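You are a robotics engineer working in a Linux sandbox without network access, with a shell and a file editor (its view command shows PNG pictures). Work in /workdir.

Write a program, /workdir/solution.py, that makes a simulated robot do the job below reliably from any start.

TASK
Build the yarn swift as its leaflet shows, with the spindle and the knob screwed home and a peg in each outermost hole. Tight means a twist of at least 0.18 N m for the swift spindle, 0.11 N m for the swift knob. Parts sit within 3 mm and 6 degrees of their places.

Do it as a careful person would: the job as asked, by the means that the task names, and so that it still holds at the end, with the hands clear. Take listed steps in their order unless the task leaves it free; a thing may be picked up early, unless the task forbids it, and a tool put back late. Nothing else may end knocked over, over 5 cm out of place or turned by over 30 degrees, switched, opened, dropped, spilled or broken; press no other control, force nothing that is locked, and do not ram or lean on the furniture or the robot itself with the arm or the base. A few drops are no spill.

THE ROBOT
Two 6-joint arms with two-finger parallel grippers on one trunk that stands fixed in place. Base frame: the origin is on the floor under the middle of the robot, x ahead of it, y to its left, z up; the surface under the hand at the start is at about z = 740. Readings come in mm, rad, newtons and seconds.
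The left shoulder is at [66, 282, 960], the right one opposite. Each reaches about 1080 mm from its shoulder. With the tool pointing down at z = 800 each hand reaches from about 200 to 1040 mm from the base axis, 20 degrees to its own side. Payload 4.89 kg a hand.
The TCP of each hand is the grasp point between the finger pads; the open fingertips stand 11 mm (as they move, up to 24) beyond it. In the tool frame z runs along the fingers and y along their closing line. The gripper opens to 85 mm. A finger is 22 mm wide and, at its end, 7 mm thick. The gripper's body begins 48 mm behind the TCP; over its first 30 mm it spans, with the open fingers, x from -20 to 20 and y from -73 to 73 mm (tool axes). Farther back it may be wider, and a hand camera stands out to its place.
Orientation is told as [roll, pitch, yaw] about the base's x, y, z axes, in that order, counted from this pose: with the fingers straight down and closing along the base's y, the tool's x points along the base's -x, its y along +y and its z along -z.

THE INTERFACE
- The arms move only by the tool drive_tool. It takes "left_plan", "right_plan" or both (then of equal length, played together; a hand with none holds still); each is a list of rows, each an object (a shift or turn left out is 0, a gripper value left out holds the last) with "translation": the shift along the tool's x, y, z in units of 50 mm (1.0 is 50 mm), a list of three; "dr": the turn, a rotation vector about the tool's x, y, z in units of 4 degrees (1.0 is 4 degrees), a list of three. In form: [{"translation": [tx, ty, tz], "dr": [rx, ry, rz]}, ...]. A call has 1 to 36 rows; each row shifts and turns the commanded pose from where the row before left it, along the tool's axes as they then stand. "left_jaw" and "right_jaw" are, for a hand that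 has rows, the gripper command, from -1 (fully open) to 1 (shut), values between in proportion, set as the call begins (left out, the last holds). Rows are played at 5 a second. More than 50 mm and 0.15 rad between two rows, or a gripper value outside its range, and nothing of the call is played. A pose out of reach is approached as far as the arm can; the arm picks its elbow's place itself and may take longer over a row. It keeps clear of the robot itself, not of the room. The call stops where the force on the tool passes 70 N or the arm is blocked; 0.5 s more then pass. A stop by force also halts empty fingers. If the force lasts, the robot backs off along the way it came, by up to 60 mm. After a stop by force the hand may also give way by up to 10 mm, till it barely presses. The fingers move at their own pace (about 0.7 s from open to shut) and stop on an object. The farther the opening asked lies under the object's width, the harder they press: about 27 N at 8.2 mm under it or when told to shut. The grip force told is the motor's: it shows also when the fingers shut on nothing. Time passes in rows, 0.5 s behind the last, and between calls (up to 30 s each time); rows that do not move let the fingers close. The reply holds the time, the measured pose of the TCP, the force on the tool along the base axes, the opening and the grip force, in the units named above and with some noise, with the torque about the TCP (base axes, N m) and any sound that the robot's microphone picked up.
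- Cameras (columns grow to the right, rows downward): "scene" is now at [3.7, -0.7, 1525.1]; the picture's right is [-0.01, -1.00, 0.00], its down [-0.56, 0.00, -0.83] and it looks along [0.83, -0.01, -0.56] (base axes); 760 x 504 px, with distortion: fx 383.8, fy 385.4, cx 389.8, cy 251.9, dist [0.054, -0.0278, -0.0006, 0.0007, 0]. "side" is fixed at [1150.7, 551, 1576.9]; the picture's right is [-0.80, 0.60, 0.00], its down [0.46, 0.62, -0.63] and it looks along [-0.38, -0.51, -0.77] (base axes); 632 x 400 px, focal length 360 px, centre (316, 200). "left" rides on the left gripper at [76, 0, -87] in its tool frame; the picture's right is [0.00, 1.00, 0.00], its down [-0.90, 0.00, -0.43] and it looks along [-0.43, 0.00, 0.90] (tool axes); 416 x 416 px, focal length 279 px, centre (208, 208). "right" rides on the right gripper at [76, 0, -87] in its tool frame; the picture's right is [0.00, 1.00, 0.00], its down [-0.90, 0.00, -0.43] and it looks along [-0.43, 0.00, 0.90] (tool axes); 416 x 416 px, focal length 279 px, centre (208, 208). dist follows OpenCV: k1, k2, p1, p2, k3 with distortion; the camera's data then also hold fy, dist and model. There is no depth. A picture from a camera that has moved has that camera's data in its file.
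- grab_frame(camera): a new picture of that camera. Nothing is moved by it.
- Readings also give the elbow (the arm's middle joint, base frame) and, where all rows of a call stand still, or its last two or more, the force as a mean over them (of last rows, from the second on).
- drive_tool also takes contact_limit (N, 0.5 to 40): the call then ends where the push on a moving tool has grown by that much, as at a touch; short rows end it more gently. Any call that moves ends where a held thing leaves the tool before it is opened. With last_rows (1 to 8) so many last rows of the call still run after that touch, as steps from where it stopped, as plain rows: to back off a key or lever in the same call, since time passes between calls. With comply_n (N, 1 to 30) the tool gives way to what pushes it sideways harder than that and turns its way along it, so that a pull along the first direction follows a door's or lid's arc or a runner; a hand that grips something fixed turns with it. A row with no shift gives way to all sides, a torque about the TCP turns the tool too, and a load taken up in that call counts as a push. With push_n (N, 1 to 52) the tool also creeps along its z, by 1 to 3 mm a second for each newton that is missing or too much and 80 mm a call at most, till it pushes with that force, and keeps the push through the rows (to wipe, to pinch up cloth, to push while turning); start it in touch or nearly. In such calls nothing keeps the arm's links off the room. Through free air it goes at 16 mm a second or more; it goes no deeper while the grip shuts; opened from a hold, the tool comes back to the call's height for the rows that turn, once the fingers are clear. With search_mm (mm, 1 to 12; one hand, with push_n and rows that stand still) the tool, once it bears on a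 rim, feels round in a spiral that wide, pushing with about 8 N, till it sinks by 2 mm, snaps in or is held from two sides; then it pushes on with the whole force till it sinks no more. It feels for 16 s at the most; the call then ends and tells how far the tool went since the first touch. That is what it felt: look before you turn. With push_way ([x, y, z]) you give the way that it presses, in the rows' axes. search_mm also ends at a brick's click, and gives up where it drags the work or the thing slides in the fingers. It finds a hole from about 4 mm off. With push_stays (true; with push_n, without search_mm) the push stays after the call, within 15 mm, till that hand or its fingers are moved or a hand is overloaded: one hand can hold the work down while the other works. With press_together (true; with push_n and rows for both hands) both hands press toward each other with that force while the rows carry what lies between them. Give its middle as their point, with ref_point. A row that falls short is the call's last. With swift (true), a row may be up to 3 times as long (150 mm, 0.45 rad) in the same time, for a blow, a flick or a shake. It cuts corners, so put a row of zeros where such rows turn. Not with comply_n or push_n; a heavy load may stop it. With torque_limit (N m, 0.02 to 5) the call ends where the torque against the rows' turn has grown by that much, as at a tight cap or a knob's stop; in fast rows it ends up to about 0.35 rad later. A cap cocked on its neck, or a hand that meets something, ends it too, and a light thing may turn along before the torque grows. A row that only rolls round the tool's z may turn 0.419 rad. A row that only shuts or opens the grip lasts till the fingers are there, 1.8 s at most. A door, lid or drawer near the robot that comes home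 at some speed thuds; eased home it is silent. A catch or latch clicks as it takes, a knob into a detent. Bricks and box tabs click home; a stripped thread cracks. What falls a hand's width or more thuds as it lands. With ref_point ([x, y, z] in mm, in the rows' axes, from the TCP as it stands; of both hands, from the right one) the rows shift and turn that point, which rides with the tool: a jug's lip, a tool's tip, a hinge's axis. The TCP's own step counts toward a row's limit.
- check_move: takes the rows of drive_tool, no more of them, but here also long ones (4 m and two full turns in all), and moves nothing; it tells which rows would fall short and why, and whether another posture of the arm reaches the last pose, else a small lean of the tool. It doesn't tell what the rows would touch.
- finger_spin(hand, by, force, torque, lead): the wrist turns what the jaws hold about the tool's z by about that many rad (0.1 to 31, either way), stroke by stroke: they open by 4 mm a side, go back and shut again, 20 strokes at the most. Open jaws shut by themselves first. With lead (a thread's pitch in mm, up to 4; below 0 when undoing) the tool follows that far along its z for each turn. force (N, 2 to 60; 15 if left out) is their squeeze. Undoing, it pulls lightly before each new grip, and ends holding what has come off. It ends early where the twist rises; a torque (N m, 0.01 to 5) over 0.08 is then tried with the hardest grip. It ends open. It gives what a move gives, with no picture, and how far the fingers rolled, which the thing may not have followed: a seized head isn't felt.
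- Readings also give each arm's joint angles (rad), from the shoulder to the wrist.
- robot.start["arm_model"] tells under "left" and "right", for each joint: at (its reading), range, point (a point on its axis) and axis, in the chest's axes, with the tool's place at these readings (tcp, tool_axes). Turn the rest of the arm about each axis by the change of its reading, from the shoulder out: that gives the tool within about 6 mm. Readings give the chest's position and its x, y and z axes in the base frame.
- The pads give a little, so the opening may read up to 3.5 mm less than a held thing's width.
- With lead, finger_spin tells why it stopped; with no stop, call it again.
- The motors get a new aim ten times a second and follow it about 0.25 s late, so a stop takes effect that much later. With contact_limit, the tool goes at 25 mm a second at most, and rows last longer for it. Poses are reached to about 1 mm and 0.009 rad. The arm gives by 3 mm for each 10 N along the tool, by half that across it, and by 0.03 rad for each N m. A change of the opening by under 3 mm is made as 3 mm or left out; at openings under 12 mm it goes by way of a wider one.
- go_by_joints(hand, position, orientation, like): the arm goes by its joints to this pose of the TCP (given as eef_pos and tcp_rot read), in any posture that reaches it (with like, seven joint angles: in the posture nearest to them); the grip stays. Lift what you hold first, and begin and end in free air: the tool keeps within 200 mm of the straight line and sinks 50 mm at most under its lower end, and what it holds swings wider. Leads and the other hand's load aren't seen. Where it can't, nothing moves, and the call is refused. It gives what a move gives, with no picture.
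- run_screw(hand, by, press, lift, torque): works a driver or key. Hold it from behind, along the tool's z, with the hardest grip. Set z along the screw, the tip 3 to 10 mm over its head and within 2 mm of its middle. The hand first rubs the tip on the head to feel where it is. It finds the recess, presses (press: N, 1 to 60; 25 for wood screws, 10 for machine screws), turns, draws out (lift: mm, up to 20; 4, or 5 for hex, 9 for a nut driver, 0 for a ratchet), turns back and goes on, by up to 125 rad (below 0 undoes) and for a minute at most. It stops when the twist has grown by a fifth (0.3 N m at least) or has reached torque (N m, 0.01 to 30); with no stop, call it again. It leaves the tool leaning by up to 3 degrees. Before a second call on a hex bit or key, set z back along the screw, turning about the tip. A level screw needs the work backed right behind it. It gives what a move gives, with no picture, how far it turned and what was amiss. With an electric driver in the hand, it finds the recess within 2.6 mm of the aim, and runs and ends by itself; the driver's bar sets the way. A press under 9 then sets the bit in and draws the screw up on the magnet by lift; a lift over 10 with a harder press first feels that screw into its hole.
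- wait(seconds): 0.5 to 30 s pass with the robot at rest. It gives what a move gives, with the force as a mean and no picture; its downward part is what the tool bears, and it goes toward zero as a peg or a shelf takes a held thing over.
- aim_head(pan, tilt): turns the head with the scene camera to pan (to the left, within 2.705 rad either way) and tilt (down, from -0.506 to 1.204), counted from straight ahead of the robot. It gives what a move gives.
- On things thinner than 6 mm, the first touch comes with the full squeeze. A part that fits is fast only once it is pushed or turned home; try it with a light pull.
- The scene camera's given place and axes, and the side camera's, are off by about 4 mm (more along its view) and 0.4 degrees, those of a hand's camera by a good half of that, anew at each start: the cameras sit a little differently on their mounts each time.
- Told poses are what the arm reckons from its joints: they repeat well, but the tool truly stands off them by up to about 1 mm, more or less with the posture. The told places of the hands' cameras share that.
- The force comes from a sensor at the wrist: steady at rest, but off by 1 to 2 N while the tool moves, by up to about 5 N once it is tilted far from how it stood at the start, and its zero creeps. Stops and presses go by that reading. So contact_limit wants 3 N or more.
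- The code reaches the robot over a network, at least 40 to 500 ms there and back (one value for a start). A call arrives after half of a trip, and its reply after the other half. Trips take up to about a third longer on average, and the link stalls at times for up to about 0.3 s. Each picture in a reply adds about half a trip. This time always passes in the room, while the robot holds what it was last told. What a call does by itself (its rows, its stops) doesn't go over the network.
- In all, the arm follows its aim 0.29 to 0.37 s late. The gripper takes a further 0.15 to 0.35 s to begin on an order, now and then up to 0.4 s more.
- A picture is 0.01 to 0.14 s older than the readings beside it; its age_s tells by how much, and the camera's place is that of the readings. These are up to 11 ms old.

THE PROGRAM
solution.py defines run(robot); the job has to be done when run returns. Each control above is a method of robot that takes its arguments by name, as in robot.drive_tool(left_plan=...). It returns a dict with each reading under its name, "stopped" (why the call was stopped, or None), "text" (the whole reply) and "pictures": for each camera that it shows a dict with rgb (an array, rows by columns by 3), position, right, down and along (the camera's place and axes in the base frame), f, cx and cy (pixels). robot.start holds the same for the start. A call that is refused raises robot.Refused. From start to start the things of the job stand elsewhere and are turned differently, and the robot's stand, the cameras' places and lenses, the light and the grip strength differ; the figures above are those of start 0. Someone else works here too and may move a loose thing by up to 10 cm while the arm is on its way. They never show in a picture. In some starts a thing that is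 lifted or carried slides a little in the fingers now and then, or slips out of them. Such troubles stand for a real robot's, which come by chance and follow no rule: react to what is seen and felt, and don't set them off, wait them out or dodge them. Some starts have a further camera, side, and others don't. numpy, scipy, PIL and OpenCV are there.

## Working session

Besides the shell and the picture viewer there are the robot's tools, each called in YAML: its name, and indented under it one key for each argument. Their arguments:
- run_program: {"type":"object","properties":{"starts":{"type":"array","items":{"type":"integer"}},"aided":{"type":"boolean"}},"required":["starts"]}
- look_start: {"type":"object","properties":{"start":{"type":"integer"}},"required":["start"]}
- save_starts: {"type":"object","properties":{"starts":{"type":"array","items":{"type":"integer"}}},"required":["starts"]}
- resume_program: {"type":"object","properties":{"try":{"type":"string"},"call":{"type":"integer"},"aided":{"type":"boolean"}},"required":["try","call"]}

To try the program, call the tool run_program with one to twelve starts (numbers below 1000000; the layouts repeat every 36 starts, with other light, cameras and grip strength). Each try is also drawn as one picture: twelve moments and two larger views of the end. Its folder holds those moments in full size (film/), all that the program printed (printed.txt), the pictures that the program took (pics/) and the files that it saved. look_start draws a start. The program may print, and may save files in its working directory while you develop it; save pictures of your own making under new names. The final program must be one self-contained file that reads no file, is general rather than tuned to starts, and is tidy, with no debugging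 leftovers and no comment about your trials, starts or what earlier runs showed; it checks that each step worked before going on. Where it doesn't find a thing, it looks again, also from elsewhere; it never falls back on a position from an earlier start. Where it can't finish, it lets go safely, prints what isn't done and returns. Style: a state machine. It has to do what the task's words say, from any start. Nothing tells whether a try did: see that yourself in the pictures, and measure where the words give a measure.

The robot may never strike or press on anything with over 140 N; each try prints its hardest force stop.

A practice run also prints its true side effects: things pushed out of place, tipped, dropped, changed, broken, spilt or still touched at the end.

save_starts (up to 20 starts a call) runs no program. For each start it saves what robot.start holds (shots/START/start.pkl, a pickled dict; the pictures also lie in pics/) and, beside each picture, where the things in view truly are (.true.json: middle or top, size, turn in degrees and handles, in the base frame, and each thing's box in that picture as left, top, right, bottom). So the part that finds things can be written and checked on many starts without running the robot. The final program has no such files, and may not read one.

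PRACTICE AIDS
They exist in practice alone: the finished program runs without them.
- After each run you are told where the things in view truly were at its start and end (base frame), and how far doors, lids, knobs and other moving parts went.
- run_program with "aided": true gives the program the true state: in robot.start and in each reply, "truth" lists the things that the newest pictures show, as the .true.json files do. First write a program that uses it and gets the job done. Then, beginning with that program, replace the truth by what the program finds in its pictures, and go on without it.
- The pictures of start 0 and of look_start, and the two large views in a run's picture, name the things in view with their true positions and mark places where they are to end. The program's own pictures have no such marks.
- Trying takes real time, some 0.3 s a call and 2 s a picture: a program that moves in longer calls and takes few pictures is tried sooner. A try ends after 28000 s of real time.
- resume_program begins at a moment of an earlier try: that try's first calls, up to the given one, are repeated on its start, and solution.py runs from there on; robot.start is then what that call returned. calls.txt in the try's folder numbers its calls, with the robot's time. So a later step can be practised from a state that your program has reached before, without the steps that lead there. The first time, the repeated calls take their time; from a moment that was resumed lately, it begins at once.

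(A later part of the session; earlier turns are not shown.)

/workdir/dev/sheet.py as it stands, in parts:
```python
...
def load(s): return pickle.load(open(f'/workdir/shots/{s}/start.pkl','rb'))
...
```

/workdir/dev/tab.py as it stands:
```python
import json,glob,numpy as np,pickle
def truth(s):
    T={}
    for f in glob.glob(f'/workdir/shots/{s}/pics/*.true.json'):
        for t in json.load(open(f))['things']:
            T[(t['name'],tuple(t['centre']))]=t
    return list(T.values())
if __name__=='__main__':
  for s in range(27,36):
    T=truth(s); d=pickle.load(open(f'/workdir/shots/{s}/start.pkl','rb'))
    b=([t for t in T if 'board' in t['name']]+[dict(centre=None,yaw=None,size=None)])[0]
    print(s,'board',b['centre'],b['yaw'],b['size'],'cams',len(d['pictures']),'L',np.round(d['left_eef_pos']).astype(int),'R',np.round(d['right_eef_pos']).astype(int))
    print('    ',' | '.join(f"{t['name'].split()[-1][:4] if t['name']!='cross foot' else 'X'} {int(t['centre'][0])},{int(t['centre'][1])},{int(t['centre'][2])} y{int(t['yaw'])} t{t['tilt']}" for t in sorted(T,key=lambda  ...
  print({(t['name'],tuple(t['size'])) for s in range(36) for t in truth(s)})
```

```bash
cd /workdir; cat src/a_geometry.py src/b_parts.py
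```

```text
"""Builds the yarn swift of the leaflet with two arms.

The program keeps a model of where every part lies, fits that model to the hand
cameras' pictures, and plans each grip against it. A state machine (class Job)
goes through the leaflet's steps and checks each one before it goes on.
Lengths are in mm, angles in rad, poses are 4 x 4 matrices in the base frame.
"""
import itertools
from functools import cached_property

import cv2
import numpy as np
from scipy.spatial.transform import Rotation

# --------------------------------------------------------------------------
# Geometry
# --------------------------------------------------------------------------

AHEAD, LEFT, UP = np.eye(3)
DEG = np.pi / 180


def norm(v):
    return np.linalg.norm(v, axis=-1)


def unit(v):
    v = np.asarray(v, float)
    return v / np.maximum(norm(v), 1e-9)[..., None]


def heading(angle):
    return np.array([np.cos(angle), np.sin(angle), 0.0])


def bearing(v):
    return np.arctan2(v[1], v[0])


def wrap(angle, period=2 * np.pi):
    return (angle + period / 2) % period - period / 2


def angle_between(a, b):
    return np.arccos(np.clip(np.sum(unit(a) * unit(b), -1), -1, 1))


def turn(vector):
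    return cv2.Rodrigues(np.asarray(vector, float))[0]


def turn_vector(rotation):
    return Rotation.from_matrix(rotation).as_rotvec()


def swing(a, b):
    """The least turn that takes direction a to direction b."""
    axis = np.cross(a, b)
    if norm(axis) < 1e-9:
        axis = np.cross(a, [0.6, 0.48, 0.64])
    return turn(unit(axis) * angle_between(a, b))


def axes(z, x):
    """The rotation with this z axis, and its x axis as near to x as can be."""
    z = unit(z)
    x = unit(x - z * np.dot(x, z))
    return np.stack([x, np.cross(z, x), z], 1)


def pose(position=(0, 0, 0), rotation=np.eye(3)):
    matrix = np.eye(4)
    matrix[:3, :3], matrix[:3, 3] = rotation, position
    return matrix


def inverse(matrix):
    return pose(-matrix[:3, :3].T @ matrix[:3, 3], matrix[:3, :3].T)


def moved(matrix, shift):
    result = np.array(matrix, float)
    result[..., :3, 3] += shift
    return result


def turned(matrix, rotation, about=None):
    about = matrix[:3, 3] if about is None else about
    return pose(about + rotation @ (matrix[:3, 3] - about), rotation @ matrix[:3, :3])


def carry(matrices, points):
    """Points (k, 3) taken along by one pose or by a stack of poses."""
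    return points @ np.swapaxes(matrices[..., :3, :3], -1, -2) + matrices[..., None, :3, 3]


def grid(*values):
    return np.array(list(itertools.product(*values)), float)


def line(a, b, spacing):
    a, b = np.asarray(a, float), np.asarray(b, float)
    return np.linspace(a, b, int(np.ceil(norm(b - a) / spacing)) + 1)


def ring(radius, height, count=24):
    angles = np.arange(count) * 2 * np.pi / count
    return np.stack([radius * np.cos(angles), radius * np.sin(angles), np.full(count, height)], 1)


class Box:
    def __init__(self, low, high):
        self.low, self.high = np.array(low, float), np.array(high, float)
        self.corners = grid(*zip(low, high))

    def distance(self, points):
        excess = np.maximum(self.low - points, points - self.high)
        return norm(np.maximum(excess, 0)) + np.minimum(excess.max(-1), 0)

    def surface(self):
        edges = [(a, b) for a, b in itertools.combinations(self.corners, 2) if np.sum(a != b) == 1]
        return np.unique(np.vstack([line(a, b, 14) for a, b in edges]), axis=0)


class Round:
    """A convex body turned about z, given as (height, diameter) pairs."""

    def __init__(self, *profile):
        self.profile = np.array(profile, float)
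        self.corners = np.vstack([ring(d / 2, z) for z, d in profile])

    def distance(self, points):
        heights, diameters = self.profile.T
        z = points[..., 2]
        radial = norm(points[..., :2]) - np.interp(z, heights, diameters) / 2
        axial = np.maximum(heights[0] - z, z - heights[-1])
        return np.hypot(np.maximum(radial, 0), np.maximum(axial, 0)) + np.minimum(np.maximum(radial, axial), 0)

    def surface(self):
        heights, diameters = self.profile.T
        levels = np.union1d(heights, np.arange(heights[0], heights[-1], 12))
        widths = np.interp(levels, heights, diameters)
        return np.vstack([ring(d / 2, z, 12 if d > 16 else 6) for z, d in zip(levels, widths)])
# --------------------------------------------------------------------------
# The parts
# --------------------------------------------------------------------------

TABLE_TOP = 740.0
BOARD_SIZE = np.array([360.0, 760.0, 9.0])
BOARD_TOP = TABLE_TOP + BOARD_SIZE[2]
PEG_RADIUS = 155.0


class Shape:
    """Convex bodies with their colours, and hole rims as (middle, outward z, diameter).

    A bar lies along x with its notch towards +z; a round part has its upper end towards +z.
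    """

    def __init__(self, bodies, rims=(), size=None, band=None):
        self.bodies, self.rims, self.size, self.band = bodies, rims, size, band
        self.is_bar = size is not None
        self.colour = bodies[0][1]
        self.surface = np.vstack([body.surface() for body, _ in bodies])
        self.radius = norm(self.surface).max()

    def distance(self, points):
        return np.min([body.distance(points) for body, _ in self.bodies], axis=0)


def bar(length, width, height, colour, bore, other_holes=(), insert=None):
    l, w, h, notch = length / 2, width / 2, height / 2, width / 2 + 0.3
    bodies = [Box((-l, -w, -h), (l, w, 0)), Box((-l, -w, -h), (-notch, w, h)), Box((notch, -w, -h), (l, w, h))]
    rims = [((0, 0, 0), 1, insert or bore), ((0, 0, -h), -1, bore)]
    rims += [((x, 0, side * h), side, 9.6) for x in other_holes for side in (1, -1)]
    return Shape([(body, colour) for body in bodies], rims, size=np.array([length, width, height], float))


SWIFT_FOOT = bar(240, 40, 18, "red", 6.4, insert=11.0)
CROSS_FOOT = bar(240, 40, 18, "red", 6.4)
ARM = bar(340, 30, 16, "pale", 8.6, (-PEG_RADIUS, -125, -95, 95, 125, PEG_RADIUS))
# band: the stretch of a round part that is gripped, as (from, to, diameter)
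WASHER = Shape([(Round((-4, 34.8), (-3.4, 36), (3.4, 36), (4, 34.8)), "white")],
               [((0, 0, 4), 1, 8.8), ((0, 0, -4), -1, 8.8)], band=(-3.5, 3.5, 36))
KNOB = Shape([(Round((-6.5, 22), (-4, 31.6), (7, 31.6), (11, 24)), "yellow"),
              (Round((-11, 21.7), (-4, 21.7)), "yellow")],
             [((0, 0, -11), -1, 8.0)], band=(-4, 7, 31.5))
SPINDLE = Shape([(Round((-29.5, 26), (-27, 30), (-2, 30), (0.5, 26)), "red"),
                 (Round((-44.5, 4.6), (-43.5, 5.6), (-29, 5.6)), "steel"),
                 (Round((0, 8), (33.5, 8), (44.5, 7)), "steel")], band=(-27, -2, 30))
PEG = Shape([(Round((-35.5, 13), (26, 13), (33, 11)), "brown"),
             (Round((33, 11), (42, 14.4), (47, 12), (49.5, 7)), "brown"),
             (Round((-49.5, 7.6), (-48.5, 8.8), (-35, 8.8)), "brown")], band=(-33, 24, 13))
HOLDER = Shape([(Box((-125, -24, -11), (125, 24, 11)), "green")])
BOARD = Shape([(Box(-BOARD_SIZE / 2, BOARD_SIZE / 2), "green")])
# The room that the leaflet, which leans back behind the board, may take up.
LEAFLET = Shape([(Box((x, -290, 0), (460, 290, top)), "white")
                 for x, top in ((215, 40), (235, 90), (260, 150), (290, 210), (320, 280))])


class Part:
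    def __init__(self, name, shape, at=None):
        self.name, self.shape, self.pose = name, shape, at

    @property
    def position(self):
        return self.pose[:3, 3]

    @property
    def axis(self):
        return self.pose[:3, 2]

    def distance(self, points):
        return self.shape.distance((points - self.position) @ self.pose[:3, :3])


def clearance(points, radii, parts, limit=60.0):
    """The least room between spheres (..., k, 3) and the table or these parts, up to limit."""
    radii = np.broadcast_to(radii, points.shape[:-1])
    room = np.minimum(points[..., 2] - TABLE_TOP - radii, limit)
    for part in parts:
        corners = carry(part.pose, part.shape.surface)
        reach = (radii + limit)[..., None]
        near = np.all((points > corners.min(0) - reach) & (points < corners.max(0) + reach), -1)
        if near.any():
            room[near] = np.minimum(room[near], part.distance(points[near]) - radii[near])
    return room.min(-1)
```

```bash
cd /workdir; cat src/c_arm.py dev/collect.py dev/build.py
```

```text
# --------------------------------------------------------------------------
# The arms: reach, bulk and motion
# --------------------------------------------------------------------------

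TOOL_DOWN = np.diag([-1.0, 1.0, -1.0])
CAMERA_MOUNT = pose((76, 0, -87), axes([-0.43, 0, 0.903], LEFT))
UPPER_ARM, FOREARM, WRIST_OFFSET, WRIST_LINK, TOOL_LENGTH = 425.0, 392.0, 134.0, 100.0, 242.0
MAX_STRETCH, MAX_ROLL = 808.0, 168 * DEG
WIDEST = 85.0


class Setback(Exception):
    """Something did not go as planned; the step is looked at afresh."""


def fingertip(gap):
    """How far the fingertips stand beyond the TCP."""
    return float(np.interp(gap, [0, 15, 30, 45, 60, 85], [24.6, 24.8, 24.2, 22.4, 19.3, 11.5]))


def gripper_spheres(gap):
    """The gripper with its camera as spheres (x, y, z, radius) in the tool frame."""
    tip, inner = fingertip(gap), gap / 2
    finger = [(x, inner + y, tip - back, 0) for x in (-11, -5.5, 0, 5.5, 11)
              for y, back in ((0, 0), (7, 0), (0, 9), (8, 7), (0, 19), (13, 14), (0, 37), (14, 30))]
    knuckle, elbow = (inner + 10, tip - 44), (inner + 24, tip - 50)
    joint = (55 + 0.1 * gap, -68 - 0.28 * gap)
    for a, b in ((knuckle, elbow), (elbow, joint), (knuckle, (14, -78)), (joint, (30, -95))):
        finger += [(x, y, z, 8) for y, z in line(a, b, 13) for x in (-10, 10)]
    finger = np.array(finger, float)
    palm = [(x, y, z, 10) for x in (-10, 10) for y, z in ((0, -58), (-14, -60), (14, -60), (-30, -74), (30, -74))]
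    body = [(x, y, z, 20) for x, y, z in np.vstack([ring(21, -98, 8), ring(21, -122, 8)])]
    body += [(0, 0, z, 43) for z in (-150, -185, -220)]
    fittings = [(83, 0, -100, 20), (58, 0, -112, 10)] + [(-46, y, z, 16) for y in (-9, 9) for z in (-92, -108)]
    return np.vstack([finger, finger * [1, -1, 1, 1], palm, body, fittings])


class Posture:
    """How an arm stands for each of a stack of tool poses."""

    def __init__(self, side, tools):
        self.tools = tools = np.asarray(tools)
        self.side, self.shoulder = side, np.array([60.0, 420.0 * side, 960.0])
        along = tools[..., :3, 2]
        self.wrist = tools[..., :3, 3] - TOOL_LENGTH * along - self.shoulder
        pan = (np.arctan2(self.wrist[..., 1], self.wrist[..., 0])
               + side * np.arcsin(np.minimum(WRIST_OFFSET / norm(self.wrist[..., :2]), 1)))
        self.out = np.stack([np.cos(pan), np.sin(pan), 0 * pan], -1)
        self.across = np.cross(UP, self.out)
        self.link = unit(np.cross(along, self.across))
        self.end = self.wrist - WRIST_LINK * self.link + side * WRIST_OFFSET * self.across
        self.stretch = norm(self.end)
        x = tools[..., :3, 0]
        self.roll = np.arctan2(np.sum(np.cross(self.link, x) * along, -1), -np.sum(self.link * x, -1))
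        self.reachable = ((self.stretch < MAX_STRETCH) & (self.stretch > 260) & (np.abs(self.roll) < MAX_ROLL)
                          & (np.abs(np.sum(along * self.across, -1)) < 0.88) & (along[..., 2] < -0.3))

    def spheres(self):
        """The arm's links as spheres: middles (..., k, 3) and radii (k)."""
        span = np.minimum(self.stretch, UPPER_ARM + FOREARM - 1)[..., None]
        foot = (UPPER_ARM ** 2 + span ** 2 - FOREARM ** 2) / (2 * span)
        way = unit(self.end)
        elbow = foot * way + np.sqrt(np.maximum(UPPER_ARM ** 2 - foot ** 2, 0)) * np.cross(way, self.across)
        inward = -self.side * WRIST_OFFSET * self.across
        chain = [(0.5 * elbow + inward, elbow + inward, 5), (elbow, self.end, 9),
                 (self.end, self.end + 1.15 * inward, 4), (self.end + inward, self.wrist, 3),
                 (self.wrist, self.wrist - 15 * self.tools[..., :3, 2], 2)]
        middles = [a + (b - a) * share for a, b, count in chain for share in np.linspace(0, 1, count)]
        return np.stack(middles, -2) + self.shoulder, np.array([62.0] * 6 + [48.0] * (len(middles) - 6))


def with_roll(side, position, along, roll):
    """The tool pose at this position and direction with the wrist rolled this far."""
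    link = Posture(side, pose(position, axes(along, -AHEAD))).link
    return pose(position, axes(along, turn(-unit(along) * roll) @ -link))


def sweep(side, start, end, step=40.0, step_angle=0.12):
    """Tool poses along the straight way from start to end, within the wrist's range."""
    rolls = Posture(side, [start, end]).roll
    tilt = turn_vector(swing(start[:3, 2], end[:3, 2]))
    count = int(np.ceil(max(norm(end[:3, 3] - start[:3, 3]) / step,
                            (abs(rolls[1] - rolls[0]) + norm(tilt)) / step_angle, 1)))
    shares = np.arange(1, count + 1) / count
    if norm(turn_vector(start[:3, :3].T @ end[:3, :3])) < 0.2 and abs(rolls[1] - rolls[0]) < 2:
        whole = turn_vector(end[:3, :3] @ start[:3, :3].T)
        return [moved(turned(start, turn(whole * s)), s * (end[:3, 3] - start[:3, 3])) for s in shares]
    return [with_roll(side, start[:3, 3] + s * (end[:3, 3] - start[:3, 3]), turn(tilt * s) @ start[:3, 2],
                      rolls[0] + s * (rolls[1] - rolls[0])) for s in shares]


class Hand:
    """One arm: its readings, its commanded pose and what it holds."""

    def __init__(self, robot, name, side):
        self.robot, self.name, self.side = robot, name, side
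        self.correction = np.eye(4)  # the hand camera's true pose in the frame of its told pose
        self.held, self.grip = None, None  # the part between the fingers, and its pose in the tool frame
        self.read(robot.start)
        self.aim = self.tool

    def read(self, reply):
        name = self.name
        rotation = Rotation.from_euler("xyz", reply[name + "_tcp_rot"]).as_matrix() @ TOOL_DOWN
        self.tool = pose(reply[name + "_eef_pos"], rotation)
        self.gap = reply[name + "_finger_gap"]
        self.squeeze = reply[name + "_gripper_force"]
        self.force = np.array(reply[name + "_wrist_force"])
        if self.held:
            self.held.pose = self.tool @ self.grip

    def spheres(self, tools=None, gap=None):
        """Gripper and links as spheres, at the present pose or at a stack of poses."""
        tools = self.tool if tools is None else np.asarray(tools)
        gripper = gripper_spheres(self.gap if gap is None else gap)
        links, radii = Posture(self.side, tools).spheres()
        return np.concatenate([carry(tools, gripper[:, :3]), links], -2), np.append(gripper[:, 3], radii)

    def follow(self, tools, gap=None, **options):
        """Drives through these tool poses and tells why it stopped, or None."""
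        rows, last = [], self.aim
        for tool in tools:
            step = inverse(last) @ tool
            spin = turn_vector(step[:3, :3])
            count = int(np.ceil(max(norm(step[:3, 3]) / 48, norm(spin) / 0.145, 1)))
            rows += [{"translation": (turn(-spin * i / count) @ step[:3, 3] / count / 50).tolist(),
                      "dr": (spin / count / (4 * DEG)).tolist()} for i in range(count)]
            last = tool
        if gap is not None:
            options[self.name + "_jaw"] = float(np.clip(1 - 2 * gap / WIDEST, -1, 1))
        for first in range(0, len(rows), 36):
            reply = self.robot.drive_tool(**{self.name + "_plan": rows[first:first + 36]}, **options)
            if reply["stopped"]:
                break
        self.read(reply)
        self.track(self.tool if reply["stopped"] or "push_n" in options else last)
        return reply["stopped"]

    def track(self, aim):
        """Keeps the commanded pose, which is never told, within the arm's precision of the measured one."""
        offset = np.clip(aim[:3, 3] - self.tool[:3, 3], -0.7, 0.7)
        twist = np.clip(turn_vector(aim[:3, :3] @ self.tool[:3, :3].T), -0.006, 0.006)
        self.aim = moved(turned(self.tool, turn(twist)), offset)

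    def drive(self, *waypoints, step=40.0, **options):
        tools, last = [], self.aim
        for waypoint in waypoints:
            tools += sweep(self.side, last, waypoint, step, min(0.12, step / 300 + 0.01))
            last = waypoint
        return self.follow(tools, **options)

    def set_gap(self, gap):
        self.follow([self.aim], gap=gap)

    def spin(self, by, lead, torque):
        reply = self.robot.finger_spin(hand=self.name, by=by, lead=lead, torque=torque)
        self.read(reply)
        self.track(self.tool)
        return reply
import pickle
def run(robot):
    hands={'left':Hand(robot,'left',1),'right':Hand(robot,'right',-1)}
    out=[]; truth={}
    def note(rep):
        for t in rep.get('truth',[]): truth[(t['name'],tuple(int(round(c/8)) for c in t['centre']))]=t
    def pic(h,tag):
        rep=robot.grab_frame(camera=h); note(rep)
        out.append(dict(tag=tag,cam=h,pic=rep['pictures'][h],tool=hands[h].tool if h in hands else None,gap=hands[h].gap if h in hands else None))
    def park(h): h.drive(moved(h.aim,UP*max(0,1000-h.aim[2,3])),pose((480,400*h.side,1020),TOOL_DOWN))
    note(robot.start)
    for h in hands.values(): park(h)
    pic('scene','scene')
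    T=list(truth.values()); hold=[t for t in T if t['name']=='cross foot'][0]; bc=np.array(hold['centre'])+[0,255,-9]
    def view(h,target,dist,azs,tilts,tag,minz=885):
        for tl in tilts:
          for az in azs:
            for lean in (0,10,20,30):
                R=turn(UP*az*DEG)@turn(LEFT*-tl*DEG)@TOOL_DOWN
                R=turn(np.cross(UP,unit((target-[60,420*h.side,0])*[1,1,0]))*-lean*DEG)@R
                ray=unit([-0.43+0.9*0.22,0,0.903+0.43*0.22])
                t=pose(target-R@(ray*dist+[76,0,-87]),R)
                if Posture(h.side,t).reachable and t[2,3]>minz:
                    z=max(h.aim[2,3],t[2,3])
                    h.drive(t); pic(h.name,tag); return
        print('no view',tag)
    for h in hands.values():
        for dy,dx in ((330,-110),(330,90),(110,90),(110,-110)):
            view(h,bc+[dx,dy*h.side,0],400,[0],[0 if dx<0 else 15],'survey')
        T=list(truth.values())
        cal=sorted([t for t in T if t['name']==('swift arm' if h.side>0 else 'cross foot')],key=lambda t:-t['centre'][1])[0]
        c=np.array(cal['centre'],float)
        for az,dx,dy,z in ((-100,0,0,900),(0,0,0,900),(100,0,0,900),(50,-60,0,960),(-50,-60,0,960)):
            h.drive(pose([c[0]+dx-30,c[1]+dy,z],turn(UP*az*DEG)@TOOL_DOWN)); pic(h.name,'cal')
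        for t in T:
            c=np.array(t['centre'],float)
            if t['name'] in('swift foot','nylon washer','swift knob','swift spindle') and (c[1]>30)==(h.side>0):
                view(h,c,235,[-50,-20],[0],t['name']); view(h,c,235,[60,30],[0],t['name'])
        park(h)
    pickle.dump(dict(views=out,truth=list(truth.values())),open('data.pkl','wb'))
import sys,glob
# build.py [hook.py ...] -> solution.py
parts=[open(f).read().rstrip('\n') for f in sorted(glob.glob('/workdir/src/*.py'))+sys.argv[1:]]
open('/workdir/solution.py','w').write('\n\n\n'.join(parts)+'\n')
```

```bash
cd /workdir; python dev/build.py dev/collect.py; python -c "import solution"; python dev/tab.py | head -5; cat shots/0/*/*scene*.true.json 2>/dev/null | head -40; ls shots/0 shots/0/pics
```

```text
27 board None None None cams 4 L [ 514  222 1071] R [ 577 -239 1010]
     X 835,-135,758 y0 t180 | wash 785,521,744 y-1 t0 | wash 900,66,753 y-44 t0 | hold 835,-215,760 y-90 t0 | arm 835,375,757 y0 t0 | arm 835,450,757 y0 t180 | foot 820,170,758 y-5 t0 | knob 706,38,760 y7 t0 | spin 708,-269,755 y115 t90
28 board None None None cams 4 L [ 525  196 1098] R [ 606 -302 1034]
     X 845,-254,758 y-1 t180 | wash 825,133,753 y96 t0 | wash 943,150,753 y-136 t0 | hold 844,-333,760 y-91 t0 | arm 851,256,757 y-1 t0 | arm 852,331,757 y-1 t180 | foot 819,-39,758 y0 t0 | knob 778,44,760 y-147 t0 | spin 696,-97,764 y43 t90
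29 board [791.0, 181.0, 744.0] -90.0 [760.0, 360.0, 9.0] cams 4 L [ 626  241 1095] R [ 528 -189 1034]
{"time_s": 0.0, "things": [{"name": "swift foot", "centre": [745.0, 126.0, 758.0], "size": [240.0, 40.0, 18.0], "yaw": -84.0, "tilt": 0, "foot_top_z": [749.0, 767.0], "box": [295, 322, 387, 346]}, {"name": "cross foot", "centre": [796.0, -182.0, 758.0], "size": [240.0, 40.0, 18.0], "yaw": 2.0, "tilt": 180, "foot_top_z": [749.0, 767.0], "box": [439, 289, 469, 355]}, {"name": "nylon washer", "centre": [683.0, -79.0, 753.0], "size": [36.0, 36.0, 8.0], "yaw": -90.0, "tilt": 0, "foot_top_z": [749.0, 757.0], "box": [412, 346, 426, 359]}, {"name": "nylon washer", "centre": [931.0, 219.0, 753.0], "size": [36.0, 36.0, 8.0], "yaw": 18.0, "tilt": 0, "foot_top_z": [749.0, 757.0], "box": [311, 286, 323, 295]}, {"name": "swift arm", "centre": [780.0, 327.0, 757.0], "size": [340.0, 30.0, 16.0], "yaw": 2.0, "tilt": 0, "foot_top_z": [749.0, 765.0], "box": [246, 284, 286, 379]}, {"name": "swift arm", "centre": [778.0, 402.0, 757.0], "size": [340.0, 30.0, 16.0], "yaw": 2.0, "tilt": 180, "foot_top_z": [749.0, 765.0], "box": [214, 284, 262, 380]}, {"name": "yarn peg", "centre": [749.0, -264.0, 806.0], "size": [14.0, 14.0, 99.0], "yaw": -88.0, "tilt": 0, "foot_top_z": [757.0, 856.0], "box": [484, 302, 494, 330]}, {"name": "yarn peg", "centre": [799.0, -262.0, 806.0], "size": [14.0, 14.0, 99.0], "yaw": -88.0, "tilt": 0, "foot_top_z": [757.0, 856.0], "box": [480, 290, 489, 317]}, {"name": "yarn peg", "centre": [849.0, -261.0, 806.0], "size": [14.0, 14.0, 99.0], "yaw": -88.0, "tilt": 0, "foot_top_z": [757.0, 856.0], "box": [476, 279, 485, 305]}, {"name": "yarn peg", "centre": [899.0, -259.0, 806.0], "size": [14.0, 14.0, 99.0], "yaw": -88.0, "tilt": 0, "foot_top_z": [757.0, 856.0], "box": [472, 268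, 480, 293]}, {"name": "swift spindle", "centre": [657.0, -247.0, 764.0], "size": [30.0, 30.0, 89.0], "yaw": -91.0, "tilt": 90, "foot_top_z": [749.0, 779.0], "box": [469, 351, 506, 363]}, {"name": "swift knob", "centre": [739.0, -101.0, 760.0], "size": [32.0, 32.0, 22.0], "yaw": -76.0, "tilt": 0, "foot_top_z": [749.0, 771.0], "box": [420, 327, 432, 340]}, {"name": "peg holder", "centre": [799.0, -262.0, 760.0], "size": [48.0, 250.0, 22.0], "yaw": -88.0, "tilt": 0, "foot_top_z": [749.0, 771.0], "box": [463, 286, 504, 356]}, {"name": "yarn swift project board", "centre": [788.0, 72.0, 744.0], "size": [760.0, 360.0, 9.0], "yaw": -88.0, "tilt": 0, "foot_top_z": [740.0, 749.0], "box": [199, 281, 517, 387]}]}shots/0:
pics
start.pkl

shots/0/pics:
000_left.json
000_left.png
000_left.true.json
000_right.json
000_right.png
000_right.true.json
000_scene.json
000_scene.png
000_scene.true.json
000_side.json
000_side.png
000_side.true.json
```

run_program:
  starts: [1]
  aided: true

```text
start 1: the program ran to its end; ended at 116 s after 61 calls; force stops 0; side effects: none; picture: runs/017_start1/film.png
truly, at the start (base frame, mm): swift foot middle [732.0, 108.0, 758.0], turned 179.0 degrees; cross foot middle [799.0, -175.0, 758.0], turned 2.0 degrees; nylon washer middle [705.0, 230.0, 753.0], turned -24.0 degrees; nylon washer middle [867.0, 229.0, 753.0], turned -180.0 degrees; swift arm middle [780.0, 334.0, 757.0], turned 2.0 degrees; swift arm middle [778.0, 409.0, 757.0], turned 2.0 degrees; yarn peg middle [752.0, -257.0, 806.0], turned -88.0 degrees; yarn peg middle [802.0, -255.0, 806.0], turned -88.0 degrees; yarn peg middle [851.0, -253.0, 806.0], turned -88.0 degrees; yarn peg middle [901.0, -252.0, 806.0], turned -88.0 degrees; swift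 spindle middle [830.0, -73.0, 764.0], turned 176.0 degrees; swift knob middle [594.0, -75.0, 755.0], turned -84.0 degrees; yarn swift project board middle [789.0, 80.0, 744.0], turned -88.0 degrees; peg holder middle [802.0, -255.0, 760.0], turned -88.0 degrees
truly, at the end (base frame, mm): swift foot middle [732.0, 108.0, 758.0], turned 179.0 degrees; cross foot middle [799.0, -175.0, 758.0], turned 2.0 degrees; nylon washer middle [705.0, 230.0, 753.0], turned -24.0 degrees; nylon washer middle [867.0, 229.0, 753.0], turned -180.0 degrees; swift arm middle [780.0, 334.0, 757.0], turned 2.0 degrees; swift arm middle [778.0, 409.0, 757.0], turned 2.0 degrees; yarn peg middle [752.0, -257.0, 806.0], turned -88.0 degrees; yarn peg middle [802.0, -255.0, 806.0], turned -88.0 degrees; yarn peg middle [851.0, -253.0, 806.0], turned -88.0 degrees; yarn peg middle [901.0, -252.0, 806.0], turned -88.0 degrees; swift spindle middle [830.0, -73.0, 764.0], turned 176.0 degrees; swift knob middle [594.0, -75.0, 755.0], turned -84.0 degrees; peg holder middle [802.0, -255.0, 760.0], turned -88.0 degrees
```

```bash
cd /workdir; cat runs/017_start1/printed.txt; ls runs/017_start1; cat > dev/mont.py <<'E'
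import sys,pickle,numpy as np,cv2
# mont.py run tag(s)|idx scale cols -> view/m.png
d=pickle.load(open(sys.argv[1]+'/data.pkl','rb'))
sel=sys.argv[2].split(','); sc=float(sys.argv[3]); cols=int(sys.argv[4])
ims=[]
for i,v in enumerate(d['views']):
    if v['tag'] in sel or str(i) in sel or (sel==['close'] and v['tag'] not in('scene','survey','cal')):
        im=cv2.resize(np.array(v['pic']['rgb']),None,fx=sc,fy=sc,interpolation=cv2.INTER_AREA if sc<1 else cv2.INTER_CUBIC)
        cv2.putText(im,str(i),(3,14),0,0.5,(255,0,255),1); ims.append(im)
while len(ims)%cols: ims.append(ims[0]*0)
cv2.imwrite('view/m.png',np.vstack([np.hstack(ims[i:i+cols]) for i in range(0,len(ims),cols)])[...,::-1])
E
python dev/mont.py runs/017_start1 survey 1 4
```

```text
calls.txt
data.pkl
film
film.png
pics
printed.txt
solution.py
```

View /workdir/view/m.png

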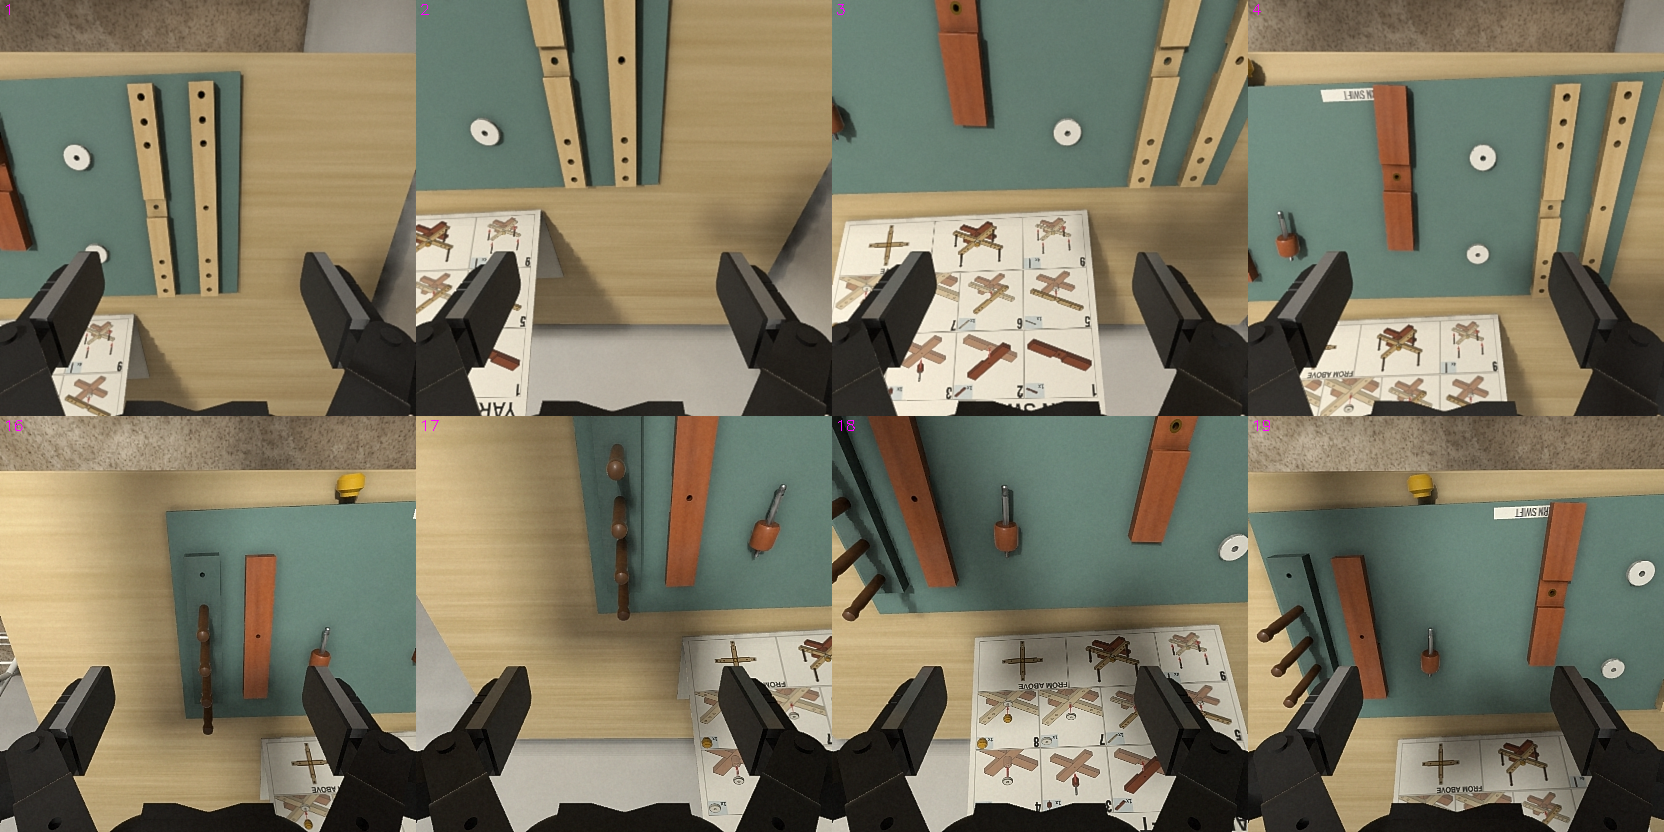

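```bash
cd /workdir; python dev/mont.py runs/017_start1 close 1 4; cp view/m.png view/m1.png; python dev/mont.py runs/017_start1 cal 0.8 5
```

```text
(no output)
```

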